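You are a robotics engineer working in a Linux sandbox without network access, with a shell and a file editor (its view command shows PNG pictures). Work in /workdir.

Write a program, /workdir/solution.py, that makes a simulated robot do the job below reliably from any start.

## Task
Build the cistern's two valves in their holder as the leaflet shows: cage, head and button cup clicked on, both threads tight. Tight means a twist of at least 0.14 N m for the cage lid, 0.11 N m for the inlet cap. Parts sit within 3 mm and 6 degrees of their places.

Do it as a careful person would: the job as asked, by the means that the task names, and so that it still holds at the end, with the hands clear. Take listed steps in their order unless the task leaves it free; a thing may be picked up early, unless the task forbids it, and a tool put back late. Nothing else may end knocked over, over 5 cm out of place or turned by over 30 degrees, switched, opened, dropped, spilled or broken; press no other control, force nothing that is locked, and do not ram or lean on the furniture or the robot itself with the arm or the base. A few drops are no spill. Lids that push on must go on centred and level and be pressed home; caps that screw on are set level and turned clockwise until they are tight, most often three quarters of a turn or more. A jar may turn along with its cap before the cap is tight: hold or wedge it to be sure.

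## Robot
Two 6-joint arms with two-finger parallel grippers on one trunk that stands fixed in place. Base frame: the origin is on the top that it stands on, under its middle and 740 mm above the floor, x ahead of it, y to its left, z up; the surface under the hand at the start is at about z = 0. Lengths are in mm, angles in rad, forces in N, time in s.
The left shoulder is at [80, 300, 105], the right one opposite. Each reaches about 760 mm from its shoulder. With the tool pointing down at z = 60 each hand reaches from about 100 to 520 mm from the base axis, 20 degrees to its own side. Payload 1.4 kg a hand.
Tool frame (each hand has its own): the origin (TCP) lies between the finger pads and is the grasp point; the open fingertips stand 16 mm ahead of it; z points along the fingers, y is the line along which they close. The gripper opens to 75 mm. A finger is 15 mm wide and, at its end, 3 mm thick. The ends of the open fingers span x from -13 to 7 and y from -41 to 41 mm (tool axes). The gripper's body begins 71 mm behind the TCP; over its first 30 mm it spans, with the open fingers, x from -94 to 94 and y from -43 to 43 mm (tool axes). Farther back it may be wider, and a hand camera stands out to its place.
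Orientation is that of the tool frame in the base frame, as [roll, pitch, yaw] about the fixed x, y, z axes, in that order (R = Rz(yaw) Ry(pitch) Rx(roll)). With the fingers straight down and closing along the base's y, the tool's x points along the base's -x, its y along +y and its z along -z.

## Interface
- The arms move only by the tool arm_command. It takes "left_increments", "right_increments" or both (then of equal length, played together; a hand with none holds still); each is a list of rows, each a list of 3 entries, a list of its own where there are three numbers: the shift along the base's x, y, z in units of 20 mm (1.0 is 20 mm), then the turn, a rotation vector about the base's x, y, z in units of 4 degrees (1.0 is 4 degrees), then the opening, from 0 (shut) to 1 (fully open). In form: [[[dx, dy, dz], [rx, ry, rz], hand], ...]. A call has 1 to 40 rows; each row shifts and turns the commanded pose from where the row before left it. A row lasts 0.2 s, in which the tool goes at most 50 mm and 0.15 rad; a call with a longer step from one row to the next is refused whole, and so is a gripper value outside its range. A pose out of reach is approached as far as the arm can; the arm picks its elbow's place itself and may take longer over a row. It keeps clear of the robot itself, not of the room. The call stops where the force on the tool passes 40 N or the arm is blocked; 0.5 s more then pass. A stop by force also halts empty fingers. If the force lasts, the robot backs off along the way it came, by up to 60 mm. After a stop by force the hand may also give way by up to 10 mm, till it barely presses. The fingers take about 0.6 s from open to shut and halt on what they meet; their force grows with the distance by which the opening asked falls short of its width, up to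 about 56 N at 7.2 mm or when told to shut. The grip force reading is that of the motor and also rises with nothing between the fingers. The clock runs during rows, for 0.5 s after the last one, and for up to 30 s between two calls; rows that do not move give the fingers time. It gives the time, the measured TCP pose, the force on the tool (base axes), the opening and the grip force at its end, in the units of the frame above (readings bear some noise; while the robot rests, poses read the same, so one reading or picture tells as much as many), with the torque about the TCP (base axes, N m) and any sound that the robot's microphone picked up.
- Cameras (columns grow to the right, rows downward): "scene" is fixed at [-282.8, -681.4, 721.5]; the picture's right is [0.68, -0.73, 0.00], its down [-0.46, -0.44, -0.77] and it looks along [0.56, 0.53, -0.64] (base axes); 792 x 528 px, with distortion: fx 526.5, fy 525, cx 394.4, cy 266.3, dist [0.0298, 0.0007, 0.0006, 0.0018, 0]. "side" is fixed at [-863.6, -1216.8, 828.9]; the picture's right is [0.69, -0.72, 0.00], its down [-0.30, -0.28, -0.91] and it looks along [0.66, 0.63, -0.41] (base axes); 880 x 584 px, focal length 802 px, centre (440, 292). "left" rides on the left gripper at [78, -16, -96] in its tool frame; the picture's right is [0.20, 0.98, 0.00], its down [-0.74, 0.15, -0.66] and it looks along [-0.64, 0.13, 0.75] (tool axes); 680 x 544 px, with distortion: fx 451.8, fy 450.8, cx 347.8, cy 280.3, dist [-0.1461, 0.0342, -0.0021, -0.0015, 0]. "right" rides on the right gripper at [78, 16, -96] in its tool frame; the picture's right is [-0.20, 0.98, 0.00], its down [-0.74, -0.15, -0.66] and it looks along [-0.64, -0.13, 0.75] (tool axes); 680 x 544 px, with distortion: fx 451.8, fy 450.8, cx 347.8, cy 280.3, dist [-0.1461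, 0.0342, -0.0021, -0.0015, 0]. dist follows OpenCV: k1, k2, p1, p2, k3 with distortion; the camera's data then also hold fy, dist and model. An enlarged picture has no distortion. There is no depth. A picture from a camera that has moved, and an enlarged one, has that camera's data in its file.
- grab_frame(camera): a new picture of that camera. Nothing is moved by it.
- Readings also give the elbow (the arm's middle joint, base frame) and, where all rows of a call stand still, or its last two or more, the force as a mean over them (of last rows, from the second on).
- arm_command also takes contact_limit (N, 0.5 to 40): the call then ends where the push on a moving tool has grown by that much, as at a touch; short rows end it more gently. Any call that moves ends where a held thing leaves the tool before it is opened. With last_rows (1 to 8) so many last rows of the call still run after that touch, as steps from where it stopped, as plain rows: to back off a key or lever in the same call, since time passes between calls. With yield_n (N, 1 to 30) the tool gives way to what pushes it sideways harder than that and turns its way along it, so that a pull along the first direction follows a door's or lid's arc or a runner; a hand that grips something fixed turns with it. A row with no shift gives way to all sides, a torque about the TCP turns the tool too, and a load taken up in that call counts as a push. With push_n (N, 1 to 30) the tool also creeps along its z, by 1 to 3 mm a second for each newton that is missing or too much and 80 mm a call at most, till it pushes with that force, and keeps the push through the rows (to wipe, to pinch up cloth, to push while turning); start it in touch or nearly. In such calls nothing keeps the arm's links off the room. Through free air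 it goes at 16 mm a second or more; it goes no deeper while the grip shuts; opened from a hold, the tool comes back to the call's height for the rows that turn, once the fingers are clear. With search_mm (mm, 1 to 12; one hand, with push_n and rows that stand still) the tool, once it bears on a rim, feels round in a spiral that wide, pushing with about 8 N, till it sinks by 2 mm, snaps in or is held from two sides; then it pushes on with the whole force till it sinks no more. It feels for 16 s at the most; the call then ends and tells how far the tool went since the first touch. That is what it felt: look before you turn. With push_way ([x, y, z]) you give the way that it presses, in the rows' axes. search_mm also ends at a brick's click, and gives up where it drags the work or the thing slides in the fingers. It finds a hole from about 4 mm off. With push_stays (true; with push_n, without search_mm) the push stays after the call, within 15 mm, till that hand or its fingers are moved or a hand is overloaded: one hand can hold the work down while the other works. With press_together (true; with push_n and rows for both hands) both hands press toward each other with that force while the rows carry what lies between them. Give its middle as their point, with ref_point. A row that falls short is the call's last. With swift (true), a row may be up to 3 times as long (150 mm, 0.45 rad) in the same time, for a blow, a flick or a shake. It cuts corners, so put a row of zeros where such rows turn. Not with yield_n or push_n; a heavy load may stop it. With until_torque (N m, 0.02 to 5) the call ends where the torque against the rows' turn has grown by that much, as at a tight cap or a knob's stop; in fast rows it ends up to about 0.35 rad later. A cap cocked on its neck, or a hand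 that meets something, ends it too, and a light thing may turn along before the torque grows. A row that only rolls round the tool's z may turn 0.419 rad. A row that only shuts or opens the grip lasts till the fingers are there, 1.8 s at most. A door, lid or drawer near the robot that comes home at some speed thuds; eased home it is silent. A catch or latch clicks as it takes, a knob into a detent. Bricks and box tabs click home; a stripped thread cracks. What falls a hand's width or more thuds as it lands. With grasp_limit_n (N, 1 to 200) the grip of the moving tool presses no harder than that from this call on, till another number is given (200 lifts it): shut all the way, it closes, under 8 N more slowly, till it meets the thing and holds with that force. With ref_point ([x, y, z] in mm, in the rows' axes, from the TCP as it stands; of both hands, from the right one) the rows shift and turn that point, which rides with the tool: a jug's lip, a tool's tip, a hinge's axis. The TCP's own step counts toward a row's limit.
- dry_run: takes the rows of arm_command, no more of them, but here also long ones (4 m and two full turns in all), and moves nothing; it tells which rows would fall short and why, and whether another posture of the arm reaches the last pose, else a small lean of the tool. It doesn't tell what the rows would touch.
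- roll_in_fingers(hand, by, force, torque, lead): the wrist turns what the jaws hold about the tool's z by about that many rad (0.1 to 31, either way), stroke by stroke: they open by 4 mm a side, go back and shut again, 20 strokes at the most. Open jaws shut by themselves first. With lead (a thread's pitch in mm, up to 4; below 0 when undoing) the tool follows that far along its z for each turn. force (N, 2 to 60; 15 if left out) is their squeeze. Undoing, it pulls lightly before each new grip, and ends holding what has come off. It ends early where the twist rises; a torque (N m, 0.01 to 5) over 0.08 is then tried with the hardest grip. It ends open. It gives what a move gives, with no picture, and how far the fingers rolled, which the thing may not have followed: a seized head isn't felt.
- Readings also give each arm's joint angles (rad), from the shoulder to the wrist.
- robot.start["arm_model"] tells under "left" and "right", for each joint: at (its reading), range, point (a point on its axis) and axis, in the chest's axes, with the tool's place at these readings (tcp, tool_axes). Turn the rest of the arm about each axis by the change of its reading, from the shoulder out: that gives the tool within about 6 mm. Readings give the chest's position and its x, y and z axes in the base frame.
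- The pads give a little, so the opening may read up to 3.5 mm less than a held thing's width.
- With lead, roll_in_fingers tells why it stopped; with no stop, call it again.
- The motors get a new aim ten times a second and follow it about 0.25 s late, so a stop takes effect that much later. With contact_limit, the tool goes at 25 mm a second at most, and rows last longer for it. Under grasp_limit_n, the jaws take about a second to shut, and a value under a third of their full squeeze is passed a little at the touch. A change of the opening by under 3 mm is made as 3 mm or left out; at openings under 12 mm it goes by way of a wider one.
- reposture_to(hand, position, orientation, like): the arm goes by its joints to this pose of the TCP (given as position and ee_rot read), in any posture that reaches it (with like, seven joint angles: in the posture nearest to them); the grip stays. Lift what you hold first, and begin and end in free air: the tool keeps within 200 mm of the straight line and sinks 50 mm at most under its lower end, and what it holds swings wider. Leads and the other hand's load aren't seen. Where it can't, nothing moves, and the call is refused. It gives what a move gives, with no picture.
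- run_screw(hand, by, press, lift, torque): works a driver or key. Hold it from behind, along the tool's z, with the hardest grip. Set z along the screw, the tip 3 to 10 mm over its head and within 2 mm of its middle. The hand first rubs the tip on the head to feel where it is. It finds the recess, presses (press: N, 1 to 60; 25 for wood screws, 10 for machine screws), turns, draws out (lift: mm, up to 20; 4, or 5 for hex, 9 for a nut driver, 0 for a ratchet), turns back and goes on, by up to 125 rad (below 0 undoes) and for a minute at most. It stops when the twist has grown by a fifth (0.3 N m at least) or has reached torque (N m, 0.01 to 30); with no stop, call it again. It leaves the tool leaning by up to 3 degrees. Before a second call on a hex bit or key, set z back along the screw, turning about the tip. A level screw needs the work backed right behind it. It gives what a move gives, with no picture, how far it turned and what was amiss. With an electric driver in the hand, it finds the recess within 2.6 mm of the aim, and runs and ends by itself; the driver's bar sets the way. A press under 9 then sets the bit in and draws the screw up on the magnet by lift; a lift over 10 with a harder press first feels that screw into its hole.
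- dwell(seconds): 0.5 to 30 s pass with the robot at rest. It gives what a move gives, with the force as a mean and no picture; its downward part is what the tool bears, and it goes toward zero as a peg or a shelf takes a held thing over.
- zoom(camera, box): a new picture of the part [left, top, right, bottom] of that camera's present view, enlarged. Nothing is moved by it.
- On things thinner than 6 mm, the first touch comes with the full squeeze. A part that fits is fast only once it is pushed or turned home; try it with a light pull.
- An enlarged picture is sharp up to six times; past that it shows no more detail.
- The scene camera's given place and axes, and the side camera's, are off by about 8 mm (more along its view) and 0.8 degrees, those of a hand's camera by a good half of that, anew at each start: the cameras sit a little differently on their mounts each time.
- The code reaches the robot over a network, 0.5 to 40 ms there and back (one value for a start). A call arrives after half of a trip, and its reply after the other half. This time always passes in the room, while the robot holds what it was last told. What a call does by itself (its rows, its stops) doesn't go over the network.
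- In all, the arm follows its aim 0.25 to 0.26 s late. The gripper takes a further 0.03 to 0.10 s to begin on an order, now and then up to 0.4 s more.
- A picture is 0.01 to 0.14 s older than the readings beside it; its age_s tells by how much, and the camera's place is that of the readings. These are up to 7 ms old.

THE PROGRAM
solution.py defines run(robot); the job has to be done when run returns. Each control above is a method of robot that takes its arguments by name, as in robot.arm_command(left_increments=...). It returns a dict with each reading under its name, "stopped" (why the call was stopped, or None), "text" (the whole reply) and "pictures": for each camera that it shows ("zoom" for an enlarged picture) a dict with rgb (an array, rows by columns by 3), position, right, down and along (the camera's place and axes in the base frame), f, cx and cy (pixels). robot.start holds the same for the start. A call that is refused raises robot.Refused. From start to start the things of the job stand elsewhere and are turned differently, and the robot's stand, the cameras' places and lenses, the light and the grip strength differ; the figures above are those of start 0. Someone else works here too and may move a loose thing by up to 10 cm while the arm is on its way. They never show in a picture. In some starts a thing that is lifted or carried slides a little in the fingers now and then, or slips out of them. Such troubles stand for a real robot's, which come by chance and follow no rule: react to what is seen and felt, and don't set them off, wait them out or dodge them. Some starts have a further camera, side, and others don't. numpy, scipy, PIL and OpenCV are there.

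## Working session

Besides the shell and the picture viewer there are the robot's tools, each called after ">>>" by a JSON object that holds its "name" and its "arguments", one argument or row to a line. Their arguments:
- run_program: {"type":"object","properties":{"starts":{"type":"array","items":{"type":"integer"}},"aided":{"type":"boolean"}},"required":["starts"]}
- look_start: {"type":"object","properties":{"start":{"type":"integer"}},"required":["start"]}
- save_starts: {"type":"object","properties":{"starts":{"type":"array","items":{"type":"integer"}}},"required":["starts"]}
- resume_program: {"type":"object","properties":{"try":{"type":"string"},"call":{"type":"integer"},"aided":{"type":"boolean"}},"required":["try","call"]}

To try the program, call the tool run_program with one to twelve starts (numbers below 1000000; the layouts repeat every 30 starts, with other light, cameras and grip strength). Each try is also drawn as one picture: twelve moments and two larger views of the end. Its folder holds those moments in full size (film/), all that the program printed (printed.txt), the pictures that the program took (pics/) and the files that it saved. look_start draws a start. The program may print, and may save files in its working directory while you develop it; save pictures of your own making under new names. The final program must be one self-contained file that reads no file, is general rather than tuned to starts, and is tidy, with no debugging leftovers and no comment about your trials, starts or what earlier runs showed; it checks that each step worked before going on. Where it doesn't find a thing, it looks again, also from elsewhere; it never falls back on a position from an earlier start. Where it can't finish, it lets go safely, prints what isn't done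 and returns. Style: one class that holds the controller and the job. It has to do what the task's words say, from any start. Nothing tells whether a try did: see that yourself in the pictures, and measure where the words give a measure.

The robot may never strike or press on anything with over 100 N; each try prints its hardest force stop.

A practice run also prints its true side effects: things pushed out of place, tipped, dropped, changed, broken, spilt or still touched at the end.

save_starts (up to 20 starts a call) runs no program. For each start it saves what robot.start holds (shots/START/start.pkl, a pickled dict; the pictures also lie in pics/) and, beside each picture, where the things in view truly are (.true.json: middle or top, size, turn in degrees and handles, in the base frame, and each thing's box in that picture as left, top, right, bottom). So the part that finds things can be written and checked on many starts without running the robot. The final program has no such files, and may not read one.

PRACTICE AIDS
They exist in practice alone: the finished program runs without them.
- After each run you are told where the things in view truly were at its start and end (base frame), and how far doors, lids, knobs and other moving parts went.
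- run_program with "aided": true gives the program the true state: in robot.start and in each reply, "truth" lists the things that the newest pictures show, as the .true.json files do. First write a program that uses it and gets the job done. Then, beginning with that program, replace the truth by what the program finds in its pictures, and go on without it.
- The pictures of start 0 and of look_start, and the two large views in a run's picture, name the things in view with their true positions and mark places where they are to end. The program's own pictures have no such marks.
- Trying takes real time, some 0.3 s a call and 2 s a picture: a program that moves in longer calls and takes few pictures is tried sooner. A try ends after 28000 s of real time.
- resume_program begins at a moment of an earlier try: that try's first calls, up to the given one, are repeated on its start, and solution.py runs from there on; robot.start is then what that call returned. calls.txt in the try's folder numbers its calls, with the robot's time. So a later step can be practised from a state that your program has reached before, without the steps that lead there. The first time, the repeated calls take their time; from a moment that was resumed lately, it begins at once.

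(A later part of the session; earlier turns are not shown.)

View /workdir/pics/m1.png

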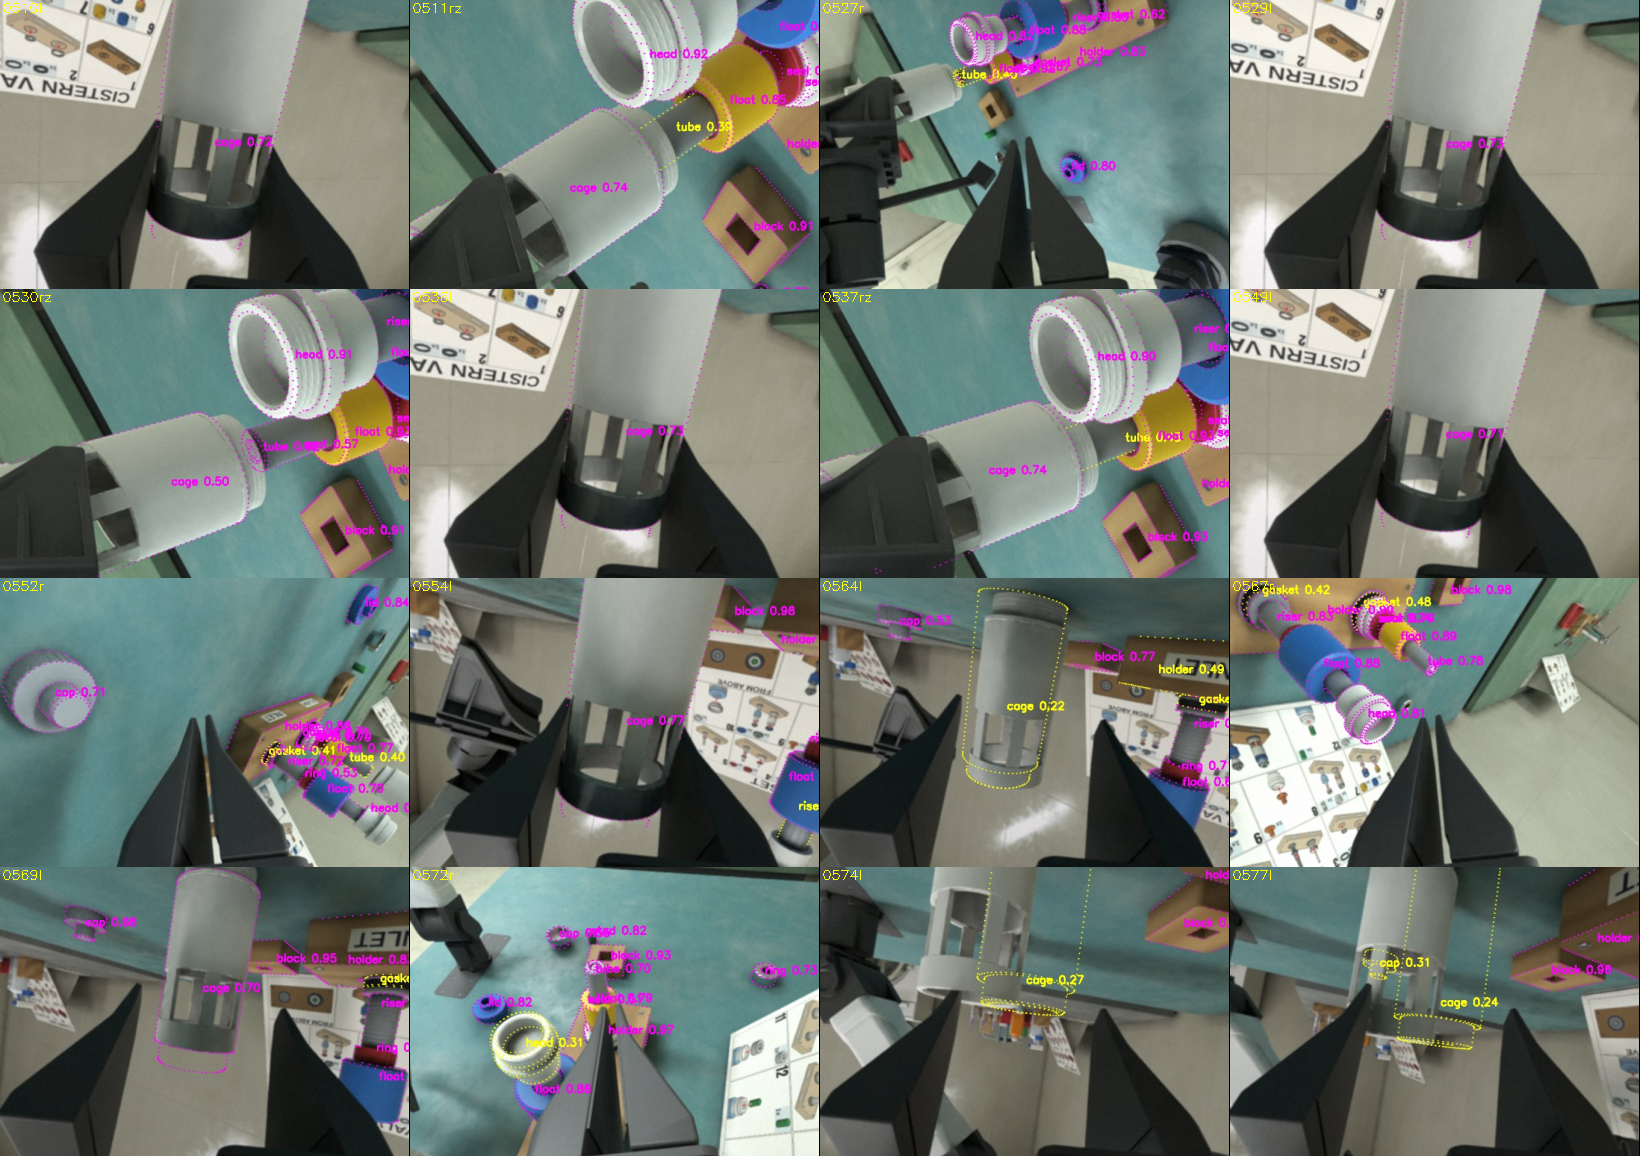

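```bash
cd /workdir; cat src/2_shapes.py
```

```text
# ---------------------------------------------------------------- shape models

def circle(radius, z, y=0):
    angle = np.linspace(0, 2 * np.pi, int(radius * 4) + 8, endpoint=False)
    c, s = np.cos(angle), np.sin(angle)
    return np.c_[radius * c, radius * s + y, z + 0 * c, -s, c, 0 * c]


def line(a, b, trim=0):
    a, b = np.array(a, float), np.array(b, float)
    way = unit(b - a)
    along = np.arange(trim + .75, norm(b - a) - trim, 1.5)[:, None]
    return np.c_[a + way * along, way + 0 * along]


def rectangle(half_x, half_y, z, y=0, trim=1):
    corners = np.array([(half_x, half_y, 0), (-half_x, half_y, 0), (-half_x, -half_y, 0), (half_x, -half_y, 0)])
    return [line(a + (0, y, z), b + (0, y, z), trim) for a, b in zip(corners, np.roll(corners, 1, 0))]


@lru_cache(None)
def shape(name):
    """A thing as tubes (z0, z1, inner and outer radius), boxes (middle, half size) and edges (point, tangent)."""
    tubes, boxes, edges, walls = [], [], [], []
    if name in PARTS:
        colour, profile = PARTS[name]
        sides = list(zip(profile, profile[1:] + profile[:1]))
        levels = sorted({z for _, z in profile})
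        for z0, z1 in zip(levels, levels[1:]):
            radii = sorted(np.interp(z, *zip(*sorted([a[::-1], b[::-1]]))) for a, b in sides
                           if min(a[1], b[1]) <= z0 and max(a[1], b[1]) >= z1 for z in (z0, z1))
            tubes.append((z0, z1, radii[1], radii[-2]))
        edges = [circle(r, z) for r, z in profile if r]
        walls = [(a[0], z) for a, b in sides if a[0] == b[0] > 0 for z in np.arange(a[1] + .75, b[1], 1.5)]
        if name in PEGS:
            half = PEGS[name]
            boxes = [(0, 0, PEG_LENGTH / 2, half, half, PEG_LENGTH / 2)]
            edges += rectangle(half, half, 0)
            edges += [line((x, y, 0), (x, y, PEG_LENGTH)) for x in (-half, half) for y in (-half, half)]
        height, radius = levels[-1], max(r for r, _ in profile)
    elif name == 'holder':
        colour, height, radius = 'wood', HOLDER_TOP, 150
        boxes = [(0, 2.8, height / 2, 55, 135, height / 2)]
        edges = rectangle(55, 135, height, 2.8, 7) + rectangle(55, 135, 0, 2.8, 7)
        for y, half, ring in ((FLUSH, 14, 29.3), (INLET, 8.5, 21.3)):
            edges += rectangle(half, half, height, y) + [circle(r, height + 2.9, y) for r in (ring, ring + 2.5)]
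    elif name in BLOCKS:
        colour, height, radius = 'wood', 26, 50
        boxes = [(0, 0, 13, 35, 35, 13)]
        edges = rectangle(35, 35, 26, 0, 5) + rectangle(35, 35, 0, 0, 5) + rectangle(*[BLOCKS[name][0]] * 2, 26)
    else:
        colour, height, radius = 'white', LEAFLET_HEIGHT, LEAFLET_WIDTH / 2
        boxes = [(5, 0, height / 2, 5, radius, height / 2)]
        edges = [line((0, -radius, z), (0, radius, z)) for z in (0, height)]
    period = 0 if name in PARTS and name not in PEGS else 2 * np.pi if name == 'holder' else np.pi / 2
    return SimpleNamespace(colour=colour, height=height, radius=radius, period=period, edges=np.vstack(edges),
                           tubes=np.reshape(tubes, (-1, 4)), boxes=np.reshape(boxes, (-1, 6)),
                           walls=np.reshape(walls, (-1, 2)), middle=np.array([0, 0, height / 2]))


def blocks_rays(name, start, end, shrink):
    """Which of the segments from start to end (in the thing's frame) pass through it."""
    model = shape(name)
    start, way = start[:, None], (end - start)[:, None] + 1e-9
    hit = np.zeros(len(start), bool)
    if len(model.tubes):
        z0, z1, inner, outer = model.tubes.T
        a, b = (z0 - start[..., 2]) / way[..., 2], (z1 - start[..., 2]) / way[..., 2]
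        enter, leave = np.maximum(np.minimum(a, b), 0), np.minimum(np.maximum(a, b), 1)
        ww, sw, ss = ((u[..., :2] * v[..., :2]).sum(-1) for u, v in ((way, way), (start, way), (start, start)))
        near, first, last = (ss + t * (2 * sw + t * ww) for t in (np.clip(-sw / ww, enter, leave), enter, leave))
        hit |= ((enter < leave) & (near < (outer - shrink) ** 2)
                & (np.maximum(first, last) > (inner + shrink * (inner > 0)) ** 2)).any(1)
    if len(model.boxes):
        middle, half = (model.boxes[:, :3] - start) / way, (model.boxes[:, 3:] - shrink) / abs(way)
        hit |= (np.maximum((middle - half).max(-1), 0) < np.minimum((middle + half).min(-1), 1)).any(1)
    return hit


def outline(name, eye, every=1):
    """Visible edge points seen from the eye, their normals across the view, and which of them are on the
    silhouette (there the normal points outward)."""
    model = shape(name)
    edges = [model.edges[::every]]
    radius, z = model.walls[::every].T
    seen = radius < np.hypot(eye[0], eye[1])
    for side in (-1, 1):
        angle = np.arctan2(eye[1], eye[0]) + side * np.arccos(radius[seen] / np.hypot(eye[0], eye[1]))
        edges.append(np.c_[radius[seen] * np.cos(angle), radius[seen] * np.sin(angle), z[seen],
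                           np.tile([0, 0, 1], (seen.sum(), 1))])
    edges = np.vstack(edges)
    sight = unit(eye - edges[:, :3])
    seen = ~blocks_rays(name, edges[:, :3] + .8 * sight, eye, .3)
    points, normals, sight = edges[seen, :3], unit(np.cross(edges[seen, 3:], sight[seen])), sight[seen]
    beside = points + np.reshape([-.5, .5, -1.8, 1.8], (4, 1, 1)) * normals
    solid = blocks_rays(name, np.vstack(beside - 400 * sight), np.vstack(beside + 400 * sight), 0).reshape(4, -1)
    rim = solid[0] != solid[1]
    keep = rim | solid.all(0)               # a crease right beside the silhouette cannot be told from it
    return points[keep], np.where(solid[1][:, None], -normals, normals)[keep], rim[keep]


@lru_cache(None)
def template(name, azimuth, polar):
    """Points just inside and just outside a thing's silhouette, for a direction of view given in degrees."""
    model = shape(name)
    sight = apply(turn('z', np.radians(azimuth)) @ turn('y', np.radians(polar)), (0, 0, 1))
    points, normals, rim = outline(name, model.middle + (350 + model.radius) * sight)
    inside = points[~rim] if model.colour != 'wood' else points[rim] * (.5, .5, 1)
    gap = 5 if model.colour == 'wood' else 2.2
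    inside, outside = np.vstack([points[rim] - gap * normals[rim], inside[::3]]), points[rim] + gap * normals[rim]
    if model.colour == 'chrome':            # its sides mirror the table
        inside = inside[inside[:, 2] > min(model.height - 5, inside[:, 2].max() - 1)]
    return np.array([p[np.linspace(0, len(p) - 1, 32).astype(int)] for p in (inside, outside)]).reshape(-1, 3)


def resting(name, tilt):
    """A part tilted on a level face, its middle over the origin."""
    rim = np.array(PARTS[name][1] + [(PEGS.get(name, 0), 0 if name in PEGS else shape(name).height / 2)], float)
    pose = turn('y', tilt) @ shift(-shape(name).middle)
    return shift(0, 0, -apply(pose, np.insert(rim, 1, 0, 1))[:, 2].min()) @ pose


@lru_cache(None)
def rests(name):
    """The poses in which a thing can rest on a level face."""
    if name not in PARTS:
        return {'upright': np.eye(4)}
    tubes, tilts = shape(name).tubes, np.radians(np.arange(30, 156))
    bottom, top, inner, outer = np.r_[tubes, [[0, PEG_LENGTH, 0, PEGS.get(name, 0) * 1.13]]].T
    centre = np.average((bottom + top) / 2, weights=(top - bottom) * (outer ** 2 - inner ** 2))
    high = [apply(resting(name, tilt), (0, 0, centre))[2] for tilt in tilts]
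    lows = sorted((i for i in range(1, len(tilts) - 1) if high[i - 1] > high[i] <= high[i + 1]), key=high.__getitem__)
    states = {'upright': 0, **dict(zip(('lying', 'leaning'), tilts[lows]))}
    if name not in PEGS and not np.allclose(tubes[:, 2:], tubes[::-1, 2:]):
        states['upside down'] = np.pi
    return {label: resting(name, tilt) for label, tilt in states.items()}


def may_lean(name, pose):
    """Is a loose thing's tilt uncertain? Even upright, a part on a narrow peg may lean on something."""
    return abs(pose[2, 2]) < .99 or name in PEGS


# ---------------------------------------------------------------- pictures

@lru_cache(None)
def hue_tables():
    """For each hue, how well every pair of log ratios matches it; shine pales a colour, shade deepens it."""
    grid = np.stack(np.meshgrid(*[np.arange(-128, 128) / 64] * 2, indexing='ij'), -1)
    plain, match = np.array(HUES['plain']), {}
    for name, hue in HUES.items():
        way = hue - plain + 1e-6
        low, high = {'table': (.8, 1.6), 'wood': (.65, 1.5)}.get(name, (.55, 1.6))
        along = np.clip((grid - plain) @ way / (way @ way), low, high)
        match[name] = 1 / (.03 + norm(grid - plain - along[..., None] * way)) ** 4
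    return {name: (m / sum(match.values())).astype(np.float32) for name, m in match.items()}


def make_view(picture, table):
    """A picture freed of distortion, with its pixels' hues relative to the table's."""
    rgb, f, centre = picture['rgb'], picture['f'], np.array([picture['cx'], picture['cy']]) - .5
    if 'dist' in picture:
        lens = np.array([[f, 0, centre[0]], [0, picture['fy'], centre[1]], [0, 0, 1]])
        ideal = np.array([[f, 0, centre[0]], [0, f, centre[1]], [0, 0, 1]])
        maps = cv2.initUndistortRectifyMap(lens, np.array(picture['dist']), None, ideal, rgb.shape[1::-1], cv2.CV_32FC1)
        rgb = cv2.remap(rgb, *maps, cv2.INTER_CUBIC, borderMode=cv2.BORDER_REPLICATE)
    image = cv2.GaussianBlur(rgb.astype(np.float32), (0, 0), .8)
    tone = cv2.transform(np.log(image + 6), np.float32([[1, -1, 0], [0, -1, 1], [1 / 3] * 3]))
    sample = tone[::6, ::6].reshape(-1, 3)
    sample = sample[norm(sample[:, :2] - table[:2]) < .15]
    for reach in (.12, .07):
        alike = sample[(norm(sample[:, :2] - table[:2]) < reach) & (abs(sample[:, 2] - table[2]) < .8)]
        if len(alike) > 600:
            table = np.median(alike, 0)
    tone -= np.float32(table)
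    tone[..., 0] += .11 * np.minimum(tone[..., 2], 0) ** 2 - .03 * np.minimum(tone[..., 2], 0)   # shade takes the table's tint
    cell = np.clip(tone[..., :2] * 64 + 128.5, 0, 255).astype(np.uint16)
    u, _, v = np.linalg.svd(np.c_[picture['right'], picture['down'], picture['along']])
    pose = shift(picture['position'])
    pose[:3, :3] = u @ v
    return SimpleNamespace(image=image, f=f, centre=centre, pose=pose, table=table, colours={},
                           hue=cell[..., 0] * 256 + cell[..., 1], light=tone[..., 2].copy(),
                           fingers=np.zeros(rgb.shape[:2], bool), tool=None, arm=np.zeros((0, 4)))


def colour_map(view, colour):
    """For each pixel, how surely it has that colour."""
    if colour not in view.colours:
        match = hue_tables()['plain' if colour in BRIGHTNESS else colour].ravel()[view.hue]
        if colour in BRIGHTNESS:
            low, high = BRIGHTNESS[colour]
            match *= np.clip((view.light - low) / .2 + .5, .35, 1) * np.clip((high - view.light) / .2 + .5, 0, 1)
        view.colours[colour] = match
    return view.colours[colour]


def matching(view, name):
    """For each pixel, how surely it has the colour of that thing; NaN on the fingers."""
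    return np.where(view.fingers, np.float32('nan'), colour_map(view, shape(name).colour))


def project(view, points):
    """Pixels of points given in the camera's frame."""
    return points[..., :2] / np.maximum(points[..., 2:], 1) * view.f + view.centre


def pixels_at(image, uv, outside):
    x, y = np.moveaxis((uv + .5).astype(np.int32), -1, 0)
    rows, columns = image.shape
    within = (x > 2) & (y > 2) & (x < columns - 3) & (y < rows - 3)
    return np.where(within, image[y * within, x * within], outside)


def find_edges(view, uv, across, reach, colour=None, rim=None):
    """Distance along 'across' from each pixel to the likeliest edge within reach, and that edge's strength.
    On a silhouette, edges with the colour inside and not outside are preferred."""
    steps = np.arange(-reach - 1.5, reach + 1.6, .5)
    spots = (uv[:, None] + across[:, None] * steps[:, None]).astype(np.float32)
    along = (across[:, None, ::-1] * (1.5, -1.5)).astype(np.float32)
    strip = sum(cv2.remap(view.image, spots + k * along, None, cv2.INTER_LINEAR, borderMode=cv2.BORDER_REPLICATE)
                for k in (-1, 0, 1)) / 3
    slope, steps = norm(strip[:, 4:] - strip[:, :-4]) / 2, steps[3:-3]
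    peak = (slope[:, 1:-1] >= slope[:, :-2]) & (slope[:, 1:-1] > slope[:, 2:])
    score = np.sqrt(slope[:, 1:-1]) * peak * np.exp(-(steps / reach) ** 2)
    if colour is not None:
        inner, outer = (pixels_at(colour_map(view, colour), spots[:, 3:-3] + k * across[:, None], .5) for k in (-2, 2))
        score *= np.where(rim[:, None], (.2 + inner) * (1.3 - outer), 1)
    best, rows = score.argmax(1), np.arange(len(uv))
    a, b, c = (slope[rows, best + k] for k in range(3))
    found = score.max(1) > 0
    return (steps[best] + .25 * (a - c) / np.minimum(a - 2 * b + c, -1e-6)) * found, b * found


def edge_slopes(view, points, normals):
    """For edge points in the camera's frame: their pixels, the picture's direction across each edge, and how many
    pixels it moves that way for each mm that the point moves."""
    uv = project(view, points)
    normals = unit(normals - unit(points) * (normals * unit(points)).sum(1)[:, None])
    across = unit(normals[:, :2])
    return uv, across, np.c_[across, -(across * points[:, :2]).sum(1) / points[:, 2]] * view.f / points[:, 2:]


def finger_corners(opening):
    return np.array([[[(front, side * (opening / 2 + inner), z), (front, side * (opening / 2 + outer), z),
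                       (back, side * (opening / 2 + outer), z), (back, side * (opening / 2 + inner), z)]
                      for z, front, back, inner, outer in FINGER] for side in (-1, 1)])


def finger_mask(view, tool, opening):
    """The pixels that the fingers cover; 'tool' is the tool's pose in the camera's frame."""
    mask = np.zeros(view.hue.shape, np.uint8)
    for finger in project(view, apply(tool, finger_corners(opening))):
        for a, b in zip(finger, finger[1:]):
            cv2.fillConvexPoly(mask, np.int32(cv2.convexHull(np.float32(np.r_[a, b])) * 16), 1, shift=4)
    return mask


def fit_fingers(view, tool, opening):
    """Corrects the tool's pose in the camera's frame from the fingers' silhouettes; also gives their match."""
    edges = np.vstack([line(a, b) for finger in finger_corners(opening)
                       for a, b in [*zip(finger[:-1].reshape(-1, 3), finger[1:].reshape(-1, 3)),
                                    *zip(finger[0], np.roll(finger[0], 1, 0))]])
    dark = colour_map(view, 'chrome')

    def silhouette(pose):
        points = apply(pose, edges[:, :3])
        uv, across, slope = edge_slopes(view, points, np.cross(edges[:, 3:] @ pose[:3, :3].T, points))
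        mask = finger_mask(view, pose, opening)
        out = pixels_at(mask, uv - 2 * across, 1) - pixels_at(mask, uv + 2 * across, 1).astype(float)
        keep = (out != 0) & (uv[:, 1] < BODY_ROW)
        return points[keep], uv[keep], (across * out[:, None])[keep], (slope * out[:, None])[keep]

    def refine(pose):
        for reach in (12, 9, 6, 4, 3, 2, 2):
            points, uv, across, slope = silhouette(pose)
            offset, strength = find_edges(view, uv, across, reach)
            weight = np.minimum(strength / 10, 1) / (1 + (offset / (.3 * reach)) ** 2)
            jacobian, prior = np.c_[np.cross(points, slope), slope], np.array([3e5] * 3 + [1.] * 3)
            away = change(np.eye(4), pose @ inverse(tool))
            pose = twist(np.linalg.solve(jacobian.T * weight @ jacobian + np.diag(prior),
                                         jacobian.T * weight @ offset - prior * away)) @ pose
        return pose, np.mean((abs(offset) < .7) & (strength > 3))

    def align(pose):
        points, uv, across, _ = (a[::3] for a in silhouette(pose))
        moves = np.mgrid[-12:12.1:.6, -12:12.1:.6].reshape(2, -1).T
        moved = uv + moves[:, None] * view.f / points[:, 2:]
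        score = (pixels_at(dark, moved - 4 * across, 0) - pixels_at(dark, moved + 4 * across, 0)).mean(1)
        return shift(*moves[score.argmax()], 0) @ pose

    return max((refine(align(shift(0, 0, z) @ tool)) for z in range(-20, 21, 4)), key=lambda fit: fit[1])


def behind_spheres(eyes, points, spheres):
    """For each eye and point: is one of the spheres (middle, radius) between them?"""
    sight, middles = points - eyes[..., None, :], spheres[:, :3] - eyes[..., None, :]
    along = unit(sight) @ np.swapaxes(middles, -1, -2)
    return ((along > 0) & (along < norm(sight)[..., None])
            & (norm(middles)[..., None, :] ** 2 - along ** 2 < (spheres[:, 3] + 1.5) ** 2)).any(-1)


def hidden(view, points, others):
    """Which points (base frame) lie outside the picture, or behind the fingers, the other arm or other things."""
    uv = project(view, apply(inverse(view.pose), points))
    fingers = pixels_at(view.fingers.view(np.uint8), uv, 2)
    out = (fingers == 2) | (fingers == 1) & (apply(inverse(view.tool), points)[:, 0] < FINGER[0, 1] + 1)
    eye = view.pose[:3, 3]
    start = points + 1.5 * unit(eye - points)
    for other in others:
        back = inverse(other.pose)
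        out |= blocks_rays(other.name, apply(back, start), apply(back, eye), -.3)
    return out | behind_spheres(eye, points, view.arm)


def in_line(view, name, pose, things):
    """The things that may stand between the camera and that thing."""
    def cone(n, p):
        way = apply(p, shape(n).middle) - view.pose[:3, 3]
        size = np.hypot(shape(n).radius, shape(n).height / 2)
        return unit(way), np.arcsin(min(1, size / norm(way))), norm(way), size
    way, spread, far, size = cone(name, pose)
    cones = [(thing, *cone(thing.name, thing.pose)) for thing in things if thing.name != name]
    return [t for t, w, s, f, z in cones if np.arccos(min(1, w @ way)) < spread + s and f - z < far + size]


def fit_shape(view, name, pose, frame, sigma, others, slack=2.5, squash=np.eye(4)):
    """Fits a thing's edges to the picture, from a pose that is right to within the slack. The thing may leave that
    pose by about sigma: turns and shifts along the axes of 'frame'. Gives the pose, how well it matches and what the
    picture alone tells about it, or None where too little of it shows."""
    model, camera, prior, e = shape(name), inverse(view.pose) @ squash, pose, np.zeros(6)
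    others = in_line(view, name, pose, others)
    pixel = norm(apply(camera @ pose, model.middle)) / view.f
    stiffness, colour = 1 / np.square(sigma), model.colour if model.colour != 'chrome' else None
    for i, r in enumerate(r for r in (25, 18, 13, 9, 6, 4, 3, 2, 2) if r <= max(9, 1.2 * slack / pixel)):
        if i % 2 == 0:
            points, normals, rim = outline(name, apply(inverse(pose), view.pose[:3, 3]), int(2.5 * pixel + .5) or 1)
            seen = ~hidden(view, apply(pose, points), others)
            share = seen.mean() if len(seen) else 0
            points, normals, rim = points[seen], normals[seen], rim[seen]
            if rim.sum() < 12:
                return None
        relative = camera @ pose
        uv, across, slope = edge_slopes(view, apply(relative, points), normals @ relative[:3, :3].T)
        offset, strength = find_edges(view, uv, across, r, colour, rim)
        weight = np.minimum(strength / 10, 1) ** 2 / (1 + (offset / (.45 * r)) ** 2) ** 2
        weight *= np.where(rim | (r < 4.5) | (colour is None), 1, .2)
        slope = slope @ relative[:3, :3]
        jacobian = np.c_[np.cross(points, slope), slope]
        information, pull = jacobian.T * weight @ jacobian, jacobian.T * weight @ offset
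        carry, measured = adjoint(inverse(pose) @ frame), pose
        e = e + np.linalg.solve(carry.T @ information @ carry / r + np.diag(stiffness), carry.T @ pull / r - stiffness * e)
        pose = frame @ twist(e) @ inverse(frame) @ prior
    sharp = np.minimum(strength / 4, 1) * np.exp(-(offset / max(1.3, .45 / pixel)) ** 2)
    inner, outer = (pixels_at(colour_map(view, model.colour), uv + k * across / pixel, .5) for k in (-1.5, 1.5))
    filled = inner[points[:, 2] > model.height - 3] if model.colour == 'chrome' else inner[rim]
    around = pixels_at(colour_map(view, 'table'), uv + 3 * across / pixel, .5)
    return SimpleNamespace(name=name, pose=pose, share=share, strain=norm(e / sigma), uv=uv, free=around[rim].mean(),
                           rim=sharp[rim].mean(), creases=sharp[~rim].sum() / max(1, (~rim).sum()),
                           filled=filled.sum() / max(1, len(filled)), spilled=outer[rim].mean(),
                           relative=inverse(view.pose) @ measured, information=information, pull=pull)


def rank_poses(view, name, poses, match):
    """How well each pose's silhouette covers the matching pixels; unknown pixels are NaN in 'match'."""
    model, eye = shape(name), view.pose[:3, 3]
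    sight = unit(((eye - apply(poses, model.middle))[:, None] @ poses[:, :3, :3])[:, 0])
    azimuth, polar = np.arctan2(sight[:, 1], sight[:, 0]), np.arccos(sight[:, 2])
    if name in PARTS:
        poses, azimuth = poses @ turn('z', azimuth), 0 * azimuth
    keys, index = np.unique(np.rint(np.degrees(azimuth) / 30 % 12) * 100 + np.degrees(polar) // 8, return_inverse=True)
    templates = np.float32([template(name, key // 100 * 30, key % 100 * 8 + 4) for key in keys])
    relative, scores = np.float32(inverse(view.pose) @ poses), []
    for i in range(0, len(poses), 2000):
        batch = relative[i:i + 2000]
        points = templates[index[i:i + 2000]] @ np.swapaxes(batch[:, :3, :3], 1, 2) + batch[:, None, :3, 3]
        values = pixels_at(match, project(view, points), np.nan).reshape(len(batch), 2, -1)
        known = (values == values).sum(2)
        mean = np.nansum(values, 2) / (known + 3)
        scores.append((mean[:, 0] - mean[:, 1]) * (known.min(1) >= 13))
    return np.concatenate(scores)
```

```bash
cd /workdir; sed -n 1,275p src/5_see.py
```

```text
    # ------------------------------------------------------------ seeing

    def take_view(self, hand, around=None):
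        """A new picture of that hand's camera, placed by the arm's present calibration. With 'around', it is the
        enlarged surroundings of that point as a watching hand sees them."""
        if around is None:
            picture = self.call('grab_frame', camera=hand)['pictures'][hand]
        else:
            picture = self.call('zoom', camera=hand, box=self.zoom_box(hand, around))['pictures']['zoom']
        view = make_view(picture, np.median(self.tables[hand][:25], 0))
        self.tables[hand].append(view.table)
        view.shot = self.watching[hand] or SimpleNamespace(hand=hand, q=joints(hand, view.pose @ self.stated_mount[hand]),
                                                           play=self.play[hand], index=None)
        mask = finger_mask(view, self.mount[hand], self.width(hand))
        (x0, y0), (x1, y1) = project(view, apply(self.mount[hand], [(6, -30, -56), (6, 30, -56)]))
        rows, columns = np.ogrid[:mask.shape[0], :mask.shape[1]]
        mask[rows > y0 + (columns - x0) * (y1 - y0) / (x1 - x0)] = 1
        view.fingers = cv2.dilate(mask, np.ones((int(view.f / 50),) * 2, np.uint8)) > 0
        other = other_hand(hand)
        middles, table, frames = self.spheres(other, self.posture(other), self.width(other))
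        view.arm = np.c_[apply(self.tool(other) @ inverse(frames[-1]), middles), table[:, 3]]
        self.place_view(view)
        return view

    def zoom_box(self, hand, point):
        lens = self.robot.start['pictures'][hand]
        x, y, z = apply(self.mount[hand] @ inverse(self.tool(hand)), point)
        squared = (x * x + y * y) / (z * z)
        scale = lens['f'] / z * (1 + lens['dist'][0] * squared + lens['dist'][1] * squared ** 2)
        size = np.array(lens['rgb'].shape[1::-1])
        half = size / 2 * np.clip(.28 * lens['f'] / z, 1 / 6, .9)
        middle = np.clip(np.array([x, y]) * scale + (lens['cx'], lens['cy']), half, size - half)
        return [int(edge) for edge in np.r_[middle - half, middle + half]]

    def place_view(self, view):
        shot = view.shot
        view.tool = changed(true_pose(shot.hand, shot.q, self.errors[shot.hand]), shot.play)
        view.pose = view.tool @ inverse(self.mount[shot.hand])

    def add_thing(self, name, pose, sigma):
        """Notes a thing at a new place; sigma tells how far it may be from there (about its middle)."""
        thing = SimpleNamespace(name=name, pose=pose, prior=pose, sigma=np.array(sigma, float), index=len(self.things),
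                                hits=0, misses=0, quality=0)
        self.things.append(thing)
        return thing

    def note(self, view, thing, relative, offset, spread):
        """Keeps a measurement of a thing's pose in the camera's frame; offset and spread are about its middle."""
        if view.shot.index is None:
            view.shot.index = len(self.shots)
            self.shots.append(view.shot)
        self.sightings.append((view.shot.index, thing.index, relative @ shift(shape(thing.name).middle), offset,
                               np.linalg.inv(np.linalg.cholesky(spread))))

    def add_sighting(self, view, thing, fit):
        model = shape(thing.name)
        carry = adjoint(shift(model.middle))
        spread = np.linalg.inv(carry.T @ fit.information @ carry * .5 + np.diag([1e-2] * 3 + [1e-6] * 3))
        floor = np.diag([(.15 / max(model.radius, model.height / 2)) ** 2] * 3 + [.15 ** 2] * 3)
        sight = inverse(fit.relative)[:3, 3] - model.middle
        size = .15 if thing.name in self.known else 1 if thing.name in SOFT else .3
        floor[3:, 3:] += np.outer(sight, sight) * (size / model.radius) ** 2
        self.note(view, thing, fit.relative, spread @ carry.T @ fit.pull * .5, spread + floor)
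        thing.hits, thing.misses, thing.quality = thing.hits + 1, 0, max(thing.quality, quality(fit))

    def adjust(self, view):
        """Brings the arms' errors and the things' poses into best agreement with all sightings so far."""
        shot, thing, seen, offset, whiten = (np.array(column) for column in zip(*self.sightings))
        side = np.array([HANDS.index(s.hand) for s in self.shots])
        q, count, size = np.array([s.q for s in self.shots]), len(shot), len(ARM_ERRORS)
        middles = shift([shape(t.name).middle for t in self.things])
        period = np.array([shape(t.name).period for t in self.things])[thing]
        priors = np.array([t.prior for t in self.things])
        axes = adjoint(heading(priors))
        mounts = inverse(np.array([self.mount[hand] for hand in HANDS]))[side[shot]]
        sigma = np.r_[ARM_ERRORS, ARM_ERRORS, np.ravel([t.sigma for t in self.things]), np.tile(PLAY, len(q))]

        def spread_over(values, columns, total):
            return sparse.bsr_matrix((values, columns, np.arange(count + 1)), shape=(6 * count, total * values.shape[2]))

        for _ in range(4):
            tools = np.zeros((size + 1, len(q), 4, 4))
            for i, hand in enumerate(HANDS):
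                varied = self.errors[hand] + np.r_[np.zeros((1, size)), np.diag(ARM_ERRORS) * .01]
                tools[:, side == i] = true_pose(hand, q[side == i], varied[:, None])
            by_error = np.moveaxis(change(tools[:1], tools[1:]), 0, -1) / (ARM_ERRORS * .01)
            play = np.array([s.play for s in self.shots])
            poses = np.array([t.pose for t in self.things]) @ middles
            tool = changed(tools[0], play)[shot]
            back = inverse(tool @ mounts @ seen)
            d = back @ poses[thing]
            spin = np.where(period, wrap(np.arctan2(d[:, 1, 0], d[:, 0, 0]), period + 1e-9), offset[:, 2])
            residual = (whiten @ (np.c_[-d[:, 1, 2], d[:, 0, 2], spin, d[:, :3, 3]] - offset)[..., None])[..., 0]
            weight = 1 / np.sqrt(1 + (residual ** 2).sum(1) / 20)
            by_thing, by_tool = (whiten * weight[:, None, None] @ adjoint(back @ shift(p[:, :3, 3]))
                                 for p in (poses[thing], tool))
            jacobian = sparse.hstack([spread_over(-by_tool @ by_error[shot], side[shot], 2),
                                      spread_over(by_thing @ axes[thing], thing, len(self.things)),
                                      spread_over(-by_tool, shot, len(q))]).tocsr() @ sparse.diags(sigma)
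            moved = change(priors @ middles, poses)[:, None] @ axes
            state = np.r_[self.errors['left'], self.errors['right'], moved.ravel(), play.ravel()] / sigma
            step = sigma * spsolve((jacobian.T @ jacobian + sparse.identity(len(sigma))).tocsc(),
                                   -jacobian.T @ (residual * weight[:, None]).ravel() - state)
            for i, hand in enumerate(HANDS):
                self.errors[hand] = self.errors[hand] + step[i * size:(i + 1) * size]
            step = step[2 * size:].reshape(-1, 6)
            for t, pose in zip(self.things, changed(poses, (axes @ step[:len(poses), :, None])[..., 0]) @ inverse(middles)):
                t.pose = pose if shape(t.name).period else unspun(pose, t.prior)
            for s, e in zip(self.shots, step[len(poses):]):
                s.play = s.play + e
            if norm(step[:, 3:]).max() < .6:
                break
        self.play[view.shot.hand] = view.shot.play
        self.place_view(view)

    def obstacles(self):
        """The things that can hide others."""
        things = list(self.known.values())
        if self.held:
            things.append(SimpleNamespace(name=self.held.name, pose=self.held_pose()))
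        if self.leaflet:
            things.append(SimpleNamespace(name='leaflet', pose=self.known['holder'].pose @ self.leaflet.place
                                          @ turn('y', LEAFLET_LEAN)))
        return things

    def doubt(self, view):
        """How far off, in mm, a known thing may appear in that picture."""
        if view.shot.index is not None:
            return 4
        return 5 + 30 / (1 + sum(s.hand == view.shot.hand for s in self.shots)) ** 1.5

    def fit_near(self, view, name, pose, doubt, loose=False):
        tilt = .2 if loose else .015 + doubt / 800
        sigma = (tilt, tilt, .2 if loose or shape(name).period else tilt, doubt, doubt, 8 if loose else doubt / 2)
        return fit_shape(view, name, pose, shift(apply(pose, shape(name).middle)), sigma, self.obstacles())

    def fit_afresh(self, view, name, pose, doubt, loose):
        """Fits a thing whose pose is only roughly known."""
        fit = self.fit_near(view, name, pose, doubt, loose)
        if fit and loose and .25 < quality(fit) < .8:
            pivots = shift(0, 0, np.array([.23, .5, .9]) * shape(name).height)[:, None]
            tilts = twist(np.mgrid[-.3:.31:.03, -.3:.31:.03].reshape(2, -1).T @ np.eye(2, 6))
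            poses = (fit.pose @ pivots @ tilts @ inverse(pivots)).reshape(-1, 4, 4)
            score = rank_poses(view, name, poses, matching(view, name))
            for _ in range(3):
                start = poses[score.argmax()]
                score[norm(poses[:, :3, 2] - start[:3, 2]) < .12] = 0
                fit = max(fit, self.fit_near(view, name, start, doubt, loose) or fit, key=quality)
            fit = best_fit(lambda start: self.fit_near(view, name, start, doubt, loose), view, fit.pose, (), (-12, -6, 6, 12))
        if fit and name in PEGS and quality(fit) > .4:
            fit = best_spin(lambda start: self.fit_near(view, name, start, 5, loose), fit)
        return fit

    def track(self, view, thing):
        """Fits a known thing where it is expected."""
        name, pose, model, doubt = thing.name, thing.pose, shape(thing.name), self.doubt(view)
        if not thing.hits and name not in self.built:
            doubt = 16
        points = apply(inverse(view.pose) @ pose, model.edges[::9, :3])
        within = pixels_at(view.fingers.view(np.uint8), project(view, points), 2) < 2
        if not (within & (points[:, 2] > 60) & (points[:, 2] < 1.3 * view.f)).any():
            return None
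        if doubt > 6:
            steps = np.mgrid[-doubt:doubt + .1:2, -doubt:doubt + .1:2].reshape(2, -1).T
            poses = shift(steps @ view.pose[:3, :2].T) @ pose
            score = rank_poses(view, name, poses, matching(view, name))
            pose = poses[(score - .003 * norm(steps)).argmax()]
        fit, loose = self.fit_near(view, name, pose, doubt), may_lean(name, pose)
        if fit and name not in self.built and (not thing.hits or loose and quality(fit) < SURE):
            fit = max(fit, self.fit_afresh(view, name, pose, max(doubt, 8), loose) or fit, key=quality)
        return fit

    def follow(self, view):
        """Measures the known things anew; gives the fits, good or bad, by name."""
        fits, waiting = {}, list(self.known.values())
        for needed in (FOUND, TRACKED)[self.doubt(view) < 6:]:
            count = len(self.sightings)
            for thing in waiting:
                fits[thing.name] = fit = self.track(view, thing)
                if fit and quality(fit) >= needed:
                    if quality(fit) > FOUND and needed < FOUND and norm(fit.pose[:3, 2] - thing.pose[:3, 2]) > .08:
                        thing = self.known[thing.name] = self.add_thing(thing.name, fit.pose, LOOSE)
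                    self.add_sighting(view, thing, fit)
            waiting = [thing for thing in waiting if fits[thing.name] and quality(fits[thing.name]) < needed]
            if len(self.sightings) > count:
                self.adjust(view)
        return {name: fit for name, fit in fits.items() if fit}

    def forget(self, name, mistrust=False):
        """A thing is no longer where it was; the place is still kept off until it is found again. If what was seen
        there is mistrusted, only a sure sighting will bring it back."""
        self.last_seen[name] = self.known.pop(name)
        self.decoys += [self.last_seen[name]] * mistrust
        self.suspect(self.last_seen[name].pose[:3, 3], 150, 4)

    def missing(self):
        return [name for name in ('holder', *BLOCKS, *PARTS)
                if name not in self.known and not (self.held and self.held.name == name)]

    def observe(self, hand):
        """Takes a picture, measures the known things in it anew and searches it for the missing ones."""
        view = self.take_view(hand)
        view.fits = self.follow(view)
        for name, fit in view.fits.items():
            if fit.share > .7 and quality(fit) < DOUBTED and name not in ('holder', *self.built) and view.shot.index is not None:
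                self.known[name].misses += 1 + (fit.filled < .15)
                if self.known[name].misses > 1:
                    self.forget(name)
        if not self.held:
            for group in (['holder'], BLOCKS, PARTS):
                self.search(view, [name for name in self.missing() if name in group])
        return view

    def proposals(self, view, name, match, state, level):
        """The poses, resting on a level face, that best explain the matching pixels."""
        model, rest = shape(name), shift(0, 0, level) @ rests(name)[state]
        tilted = abs(rest[2, 2]) < .99
        big = model.colour == 'wood' or tilted and model.height > 60
        pixels = np.mgrid[0:match.shape[1]:8 if big else 4, 0:match.shape[0]:8 if big else 4].reshape(2, -1).T
        size = int(min(model.radius, 12 if big else 30) * 2.5)
        pixels = pixels[cv2.blur(np.nan_to_num(match), (size, size))[pixels[:, 1], pixels[:, 0]] > (.4 if big else .1)]
        rays = np.c_[(pixels - view.centre) / view.f, np.ones(len(pixels))] @ view.pose[:3, :3].T
        depth = (apply(rest, model.middle)[2] - view.pose[2, 3]) / np.minimum(rays[:, 2], -1e-6)
        spots = (view.pose[:3, 3] + rays * depth[:, None])[(depth > 80) & (depth < 600)] * (1, 1, 0)
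        spots = spots[self.on_table(spots, min(model.radius, 28))]
        if level:
            spots = spots[(abs(apply(inverse(self.known['holder'].pose), spots)[:, :2]) < (60, 140)).all(1)]
        cells = np.rint(spots / (12 if name == 'holder' else 5 if big else 2))
        spots = spots[np.unique(cells @ (1e4, 1, 0), return_index=True)[1]]
        angles = np.radians(np.arange(-70, 71, 5) if name == 'holder' else np.arange(0, 90, 10) if name in BLOCKS
                            else np.arange(0, 360, 7.5 if big else 20) if tilted else [0])
        poses = (shift(spots[::len(spots) * len(angles) // 30000 + 1])[:, None] @ (turn('z', angles) @ rest)).reshape(-1, 4, 4)
        score = rank_poses(view, name, poses, match) if len(poses) else np.zeros(1)
        for _ in range(6 if name == 'holder' else 3):
            if score.max() < .3:
                break
            pose = poses[score.argmax()]
            middle = apply(pose, model.middle)
            score[(norm(apply(poses, model.middle) - middle) < min(model.radius, 30)) & (poses[:, :3, 2] @ pose[:3, 2] > 0)] = 0
            if big:
                x, y, angle = np.mgrid[-8:8.1:2, -8:8.1:2, -.08:.081:.02].reshape(3, -1)
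                nearby = shift(middle) @ shift(x, y, 0) @ turn('z', angle) @ shift(-middle) @ pose
                pose = nearby[rank_poses(view, name, nearby, match).argmax()]
            yield pose

    def on_table(self, spots, radius=0):
        """Which spots lie where the job's things of that radius can be."""
        ok = (spots[:, 0] > -20) & (spots[:, 0] < 900) & (abs(spots[:, 1]) < 850)
        if 'holder' in self.known:
            spots = apply(inverse(self.known['holder'].pose), spots)
            ok &= (abs(spots[:, 1]) < 620) & (spots[:, 0] > -480) & (spots[:, 0] < 385)
        if self.leaflet:
            x, y, _ = apply(inverse(self.leaflet.place), spots).T
            ok &= (x < 5 - .8 * radius) | (abs(y) > LEAFLET_WIDTH / 2)
        return ok

    def search(self, view, names):
        """Looks for things whose place is not known and notes those that match well."""
        unknown = view.fingers.astype(np.uint8)
        for thing in self.known.values():
            points = apply(inverse(view.pose) @ thing.pose, shape(thing.name).edges[::5, :3])
            if points[:, 2].min() > 30 and (thing.name in PARTS or set(names) & set(BLOCKS)):
                cv2.fillConvexPoly(unknown, np.int32(cv2.convexHull(np.float32(project(view, points)))), 1)
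        fits = []
        for name in names:
            match = colour_map(view, shape(name).colour) * (1 - unknown)
            if name != 'holder':            # floor, wall and furniture are broader than any part
                small = cv2.resize(np.uint8(match > .5), None, fx=.25, fy=.25, interpolation=cv2.INTER_NEAREST)
                broad = cv2.morphologyEx(small, cv2.MORPH_OPEN, np.ones((45, 45), np.uint8), borderValue=0)
                match *= 1 - cv2.resize(broad, match.shape[::-1], interpolation=cv2.INTER_NEAREST)
            if match.sum() < 150:
                continue
            match = np.where(unknown, np.float32('nan'), match)
            astray = name in self.astray
            states = [state for state in rests(name)
```

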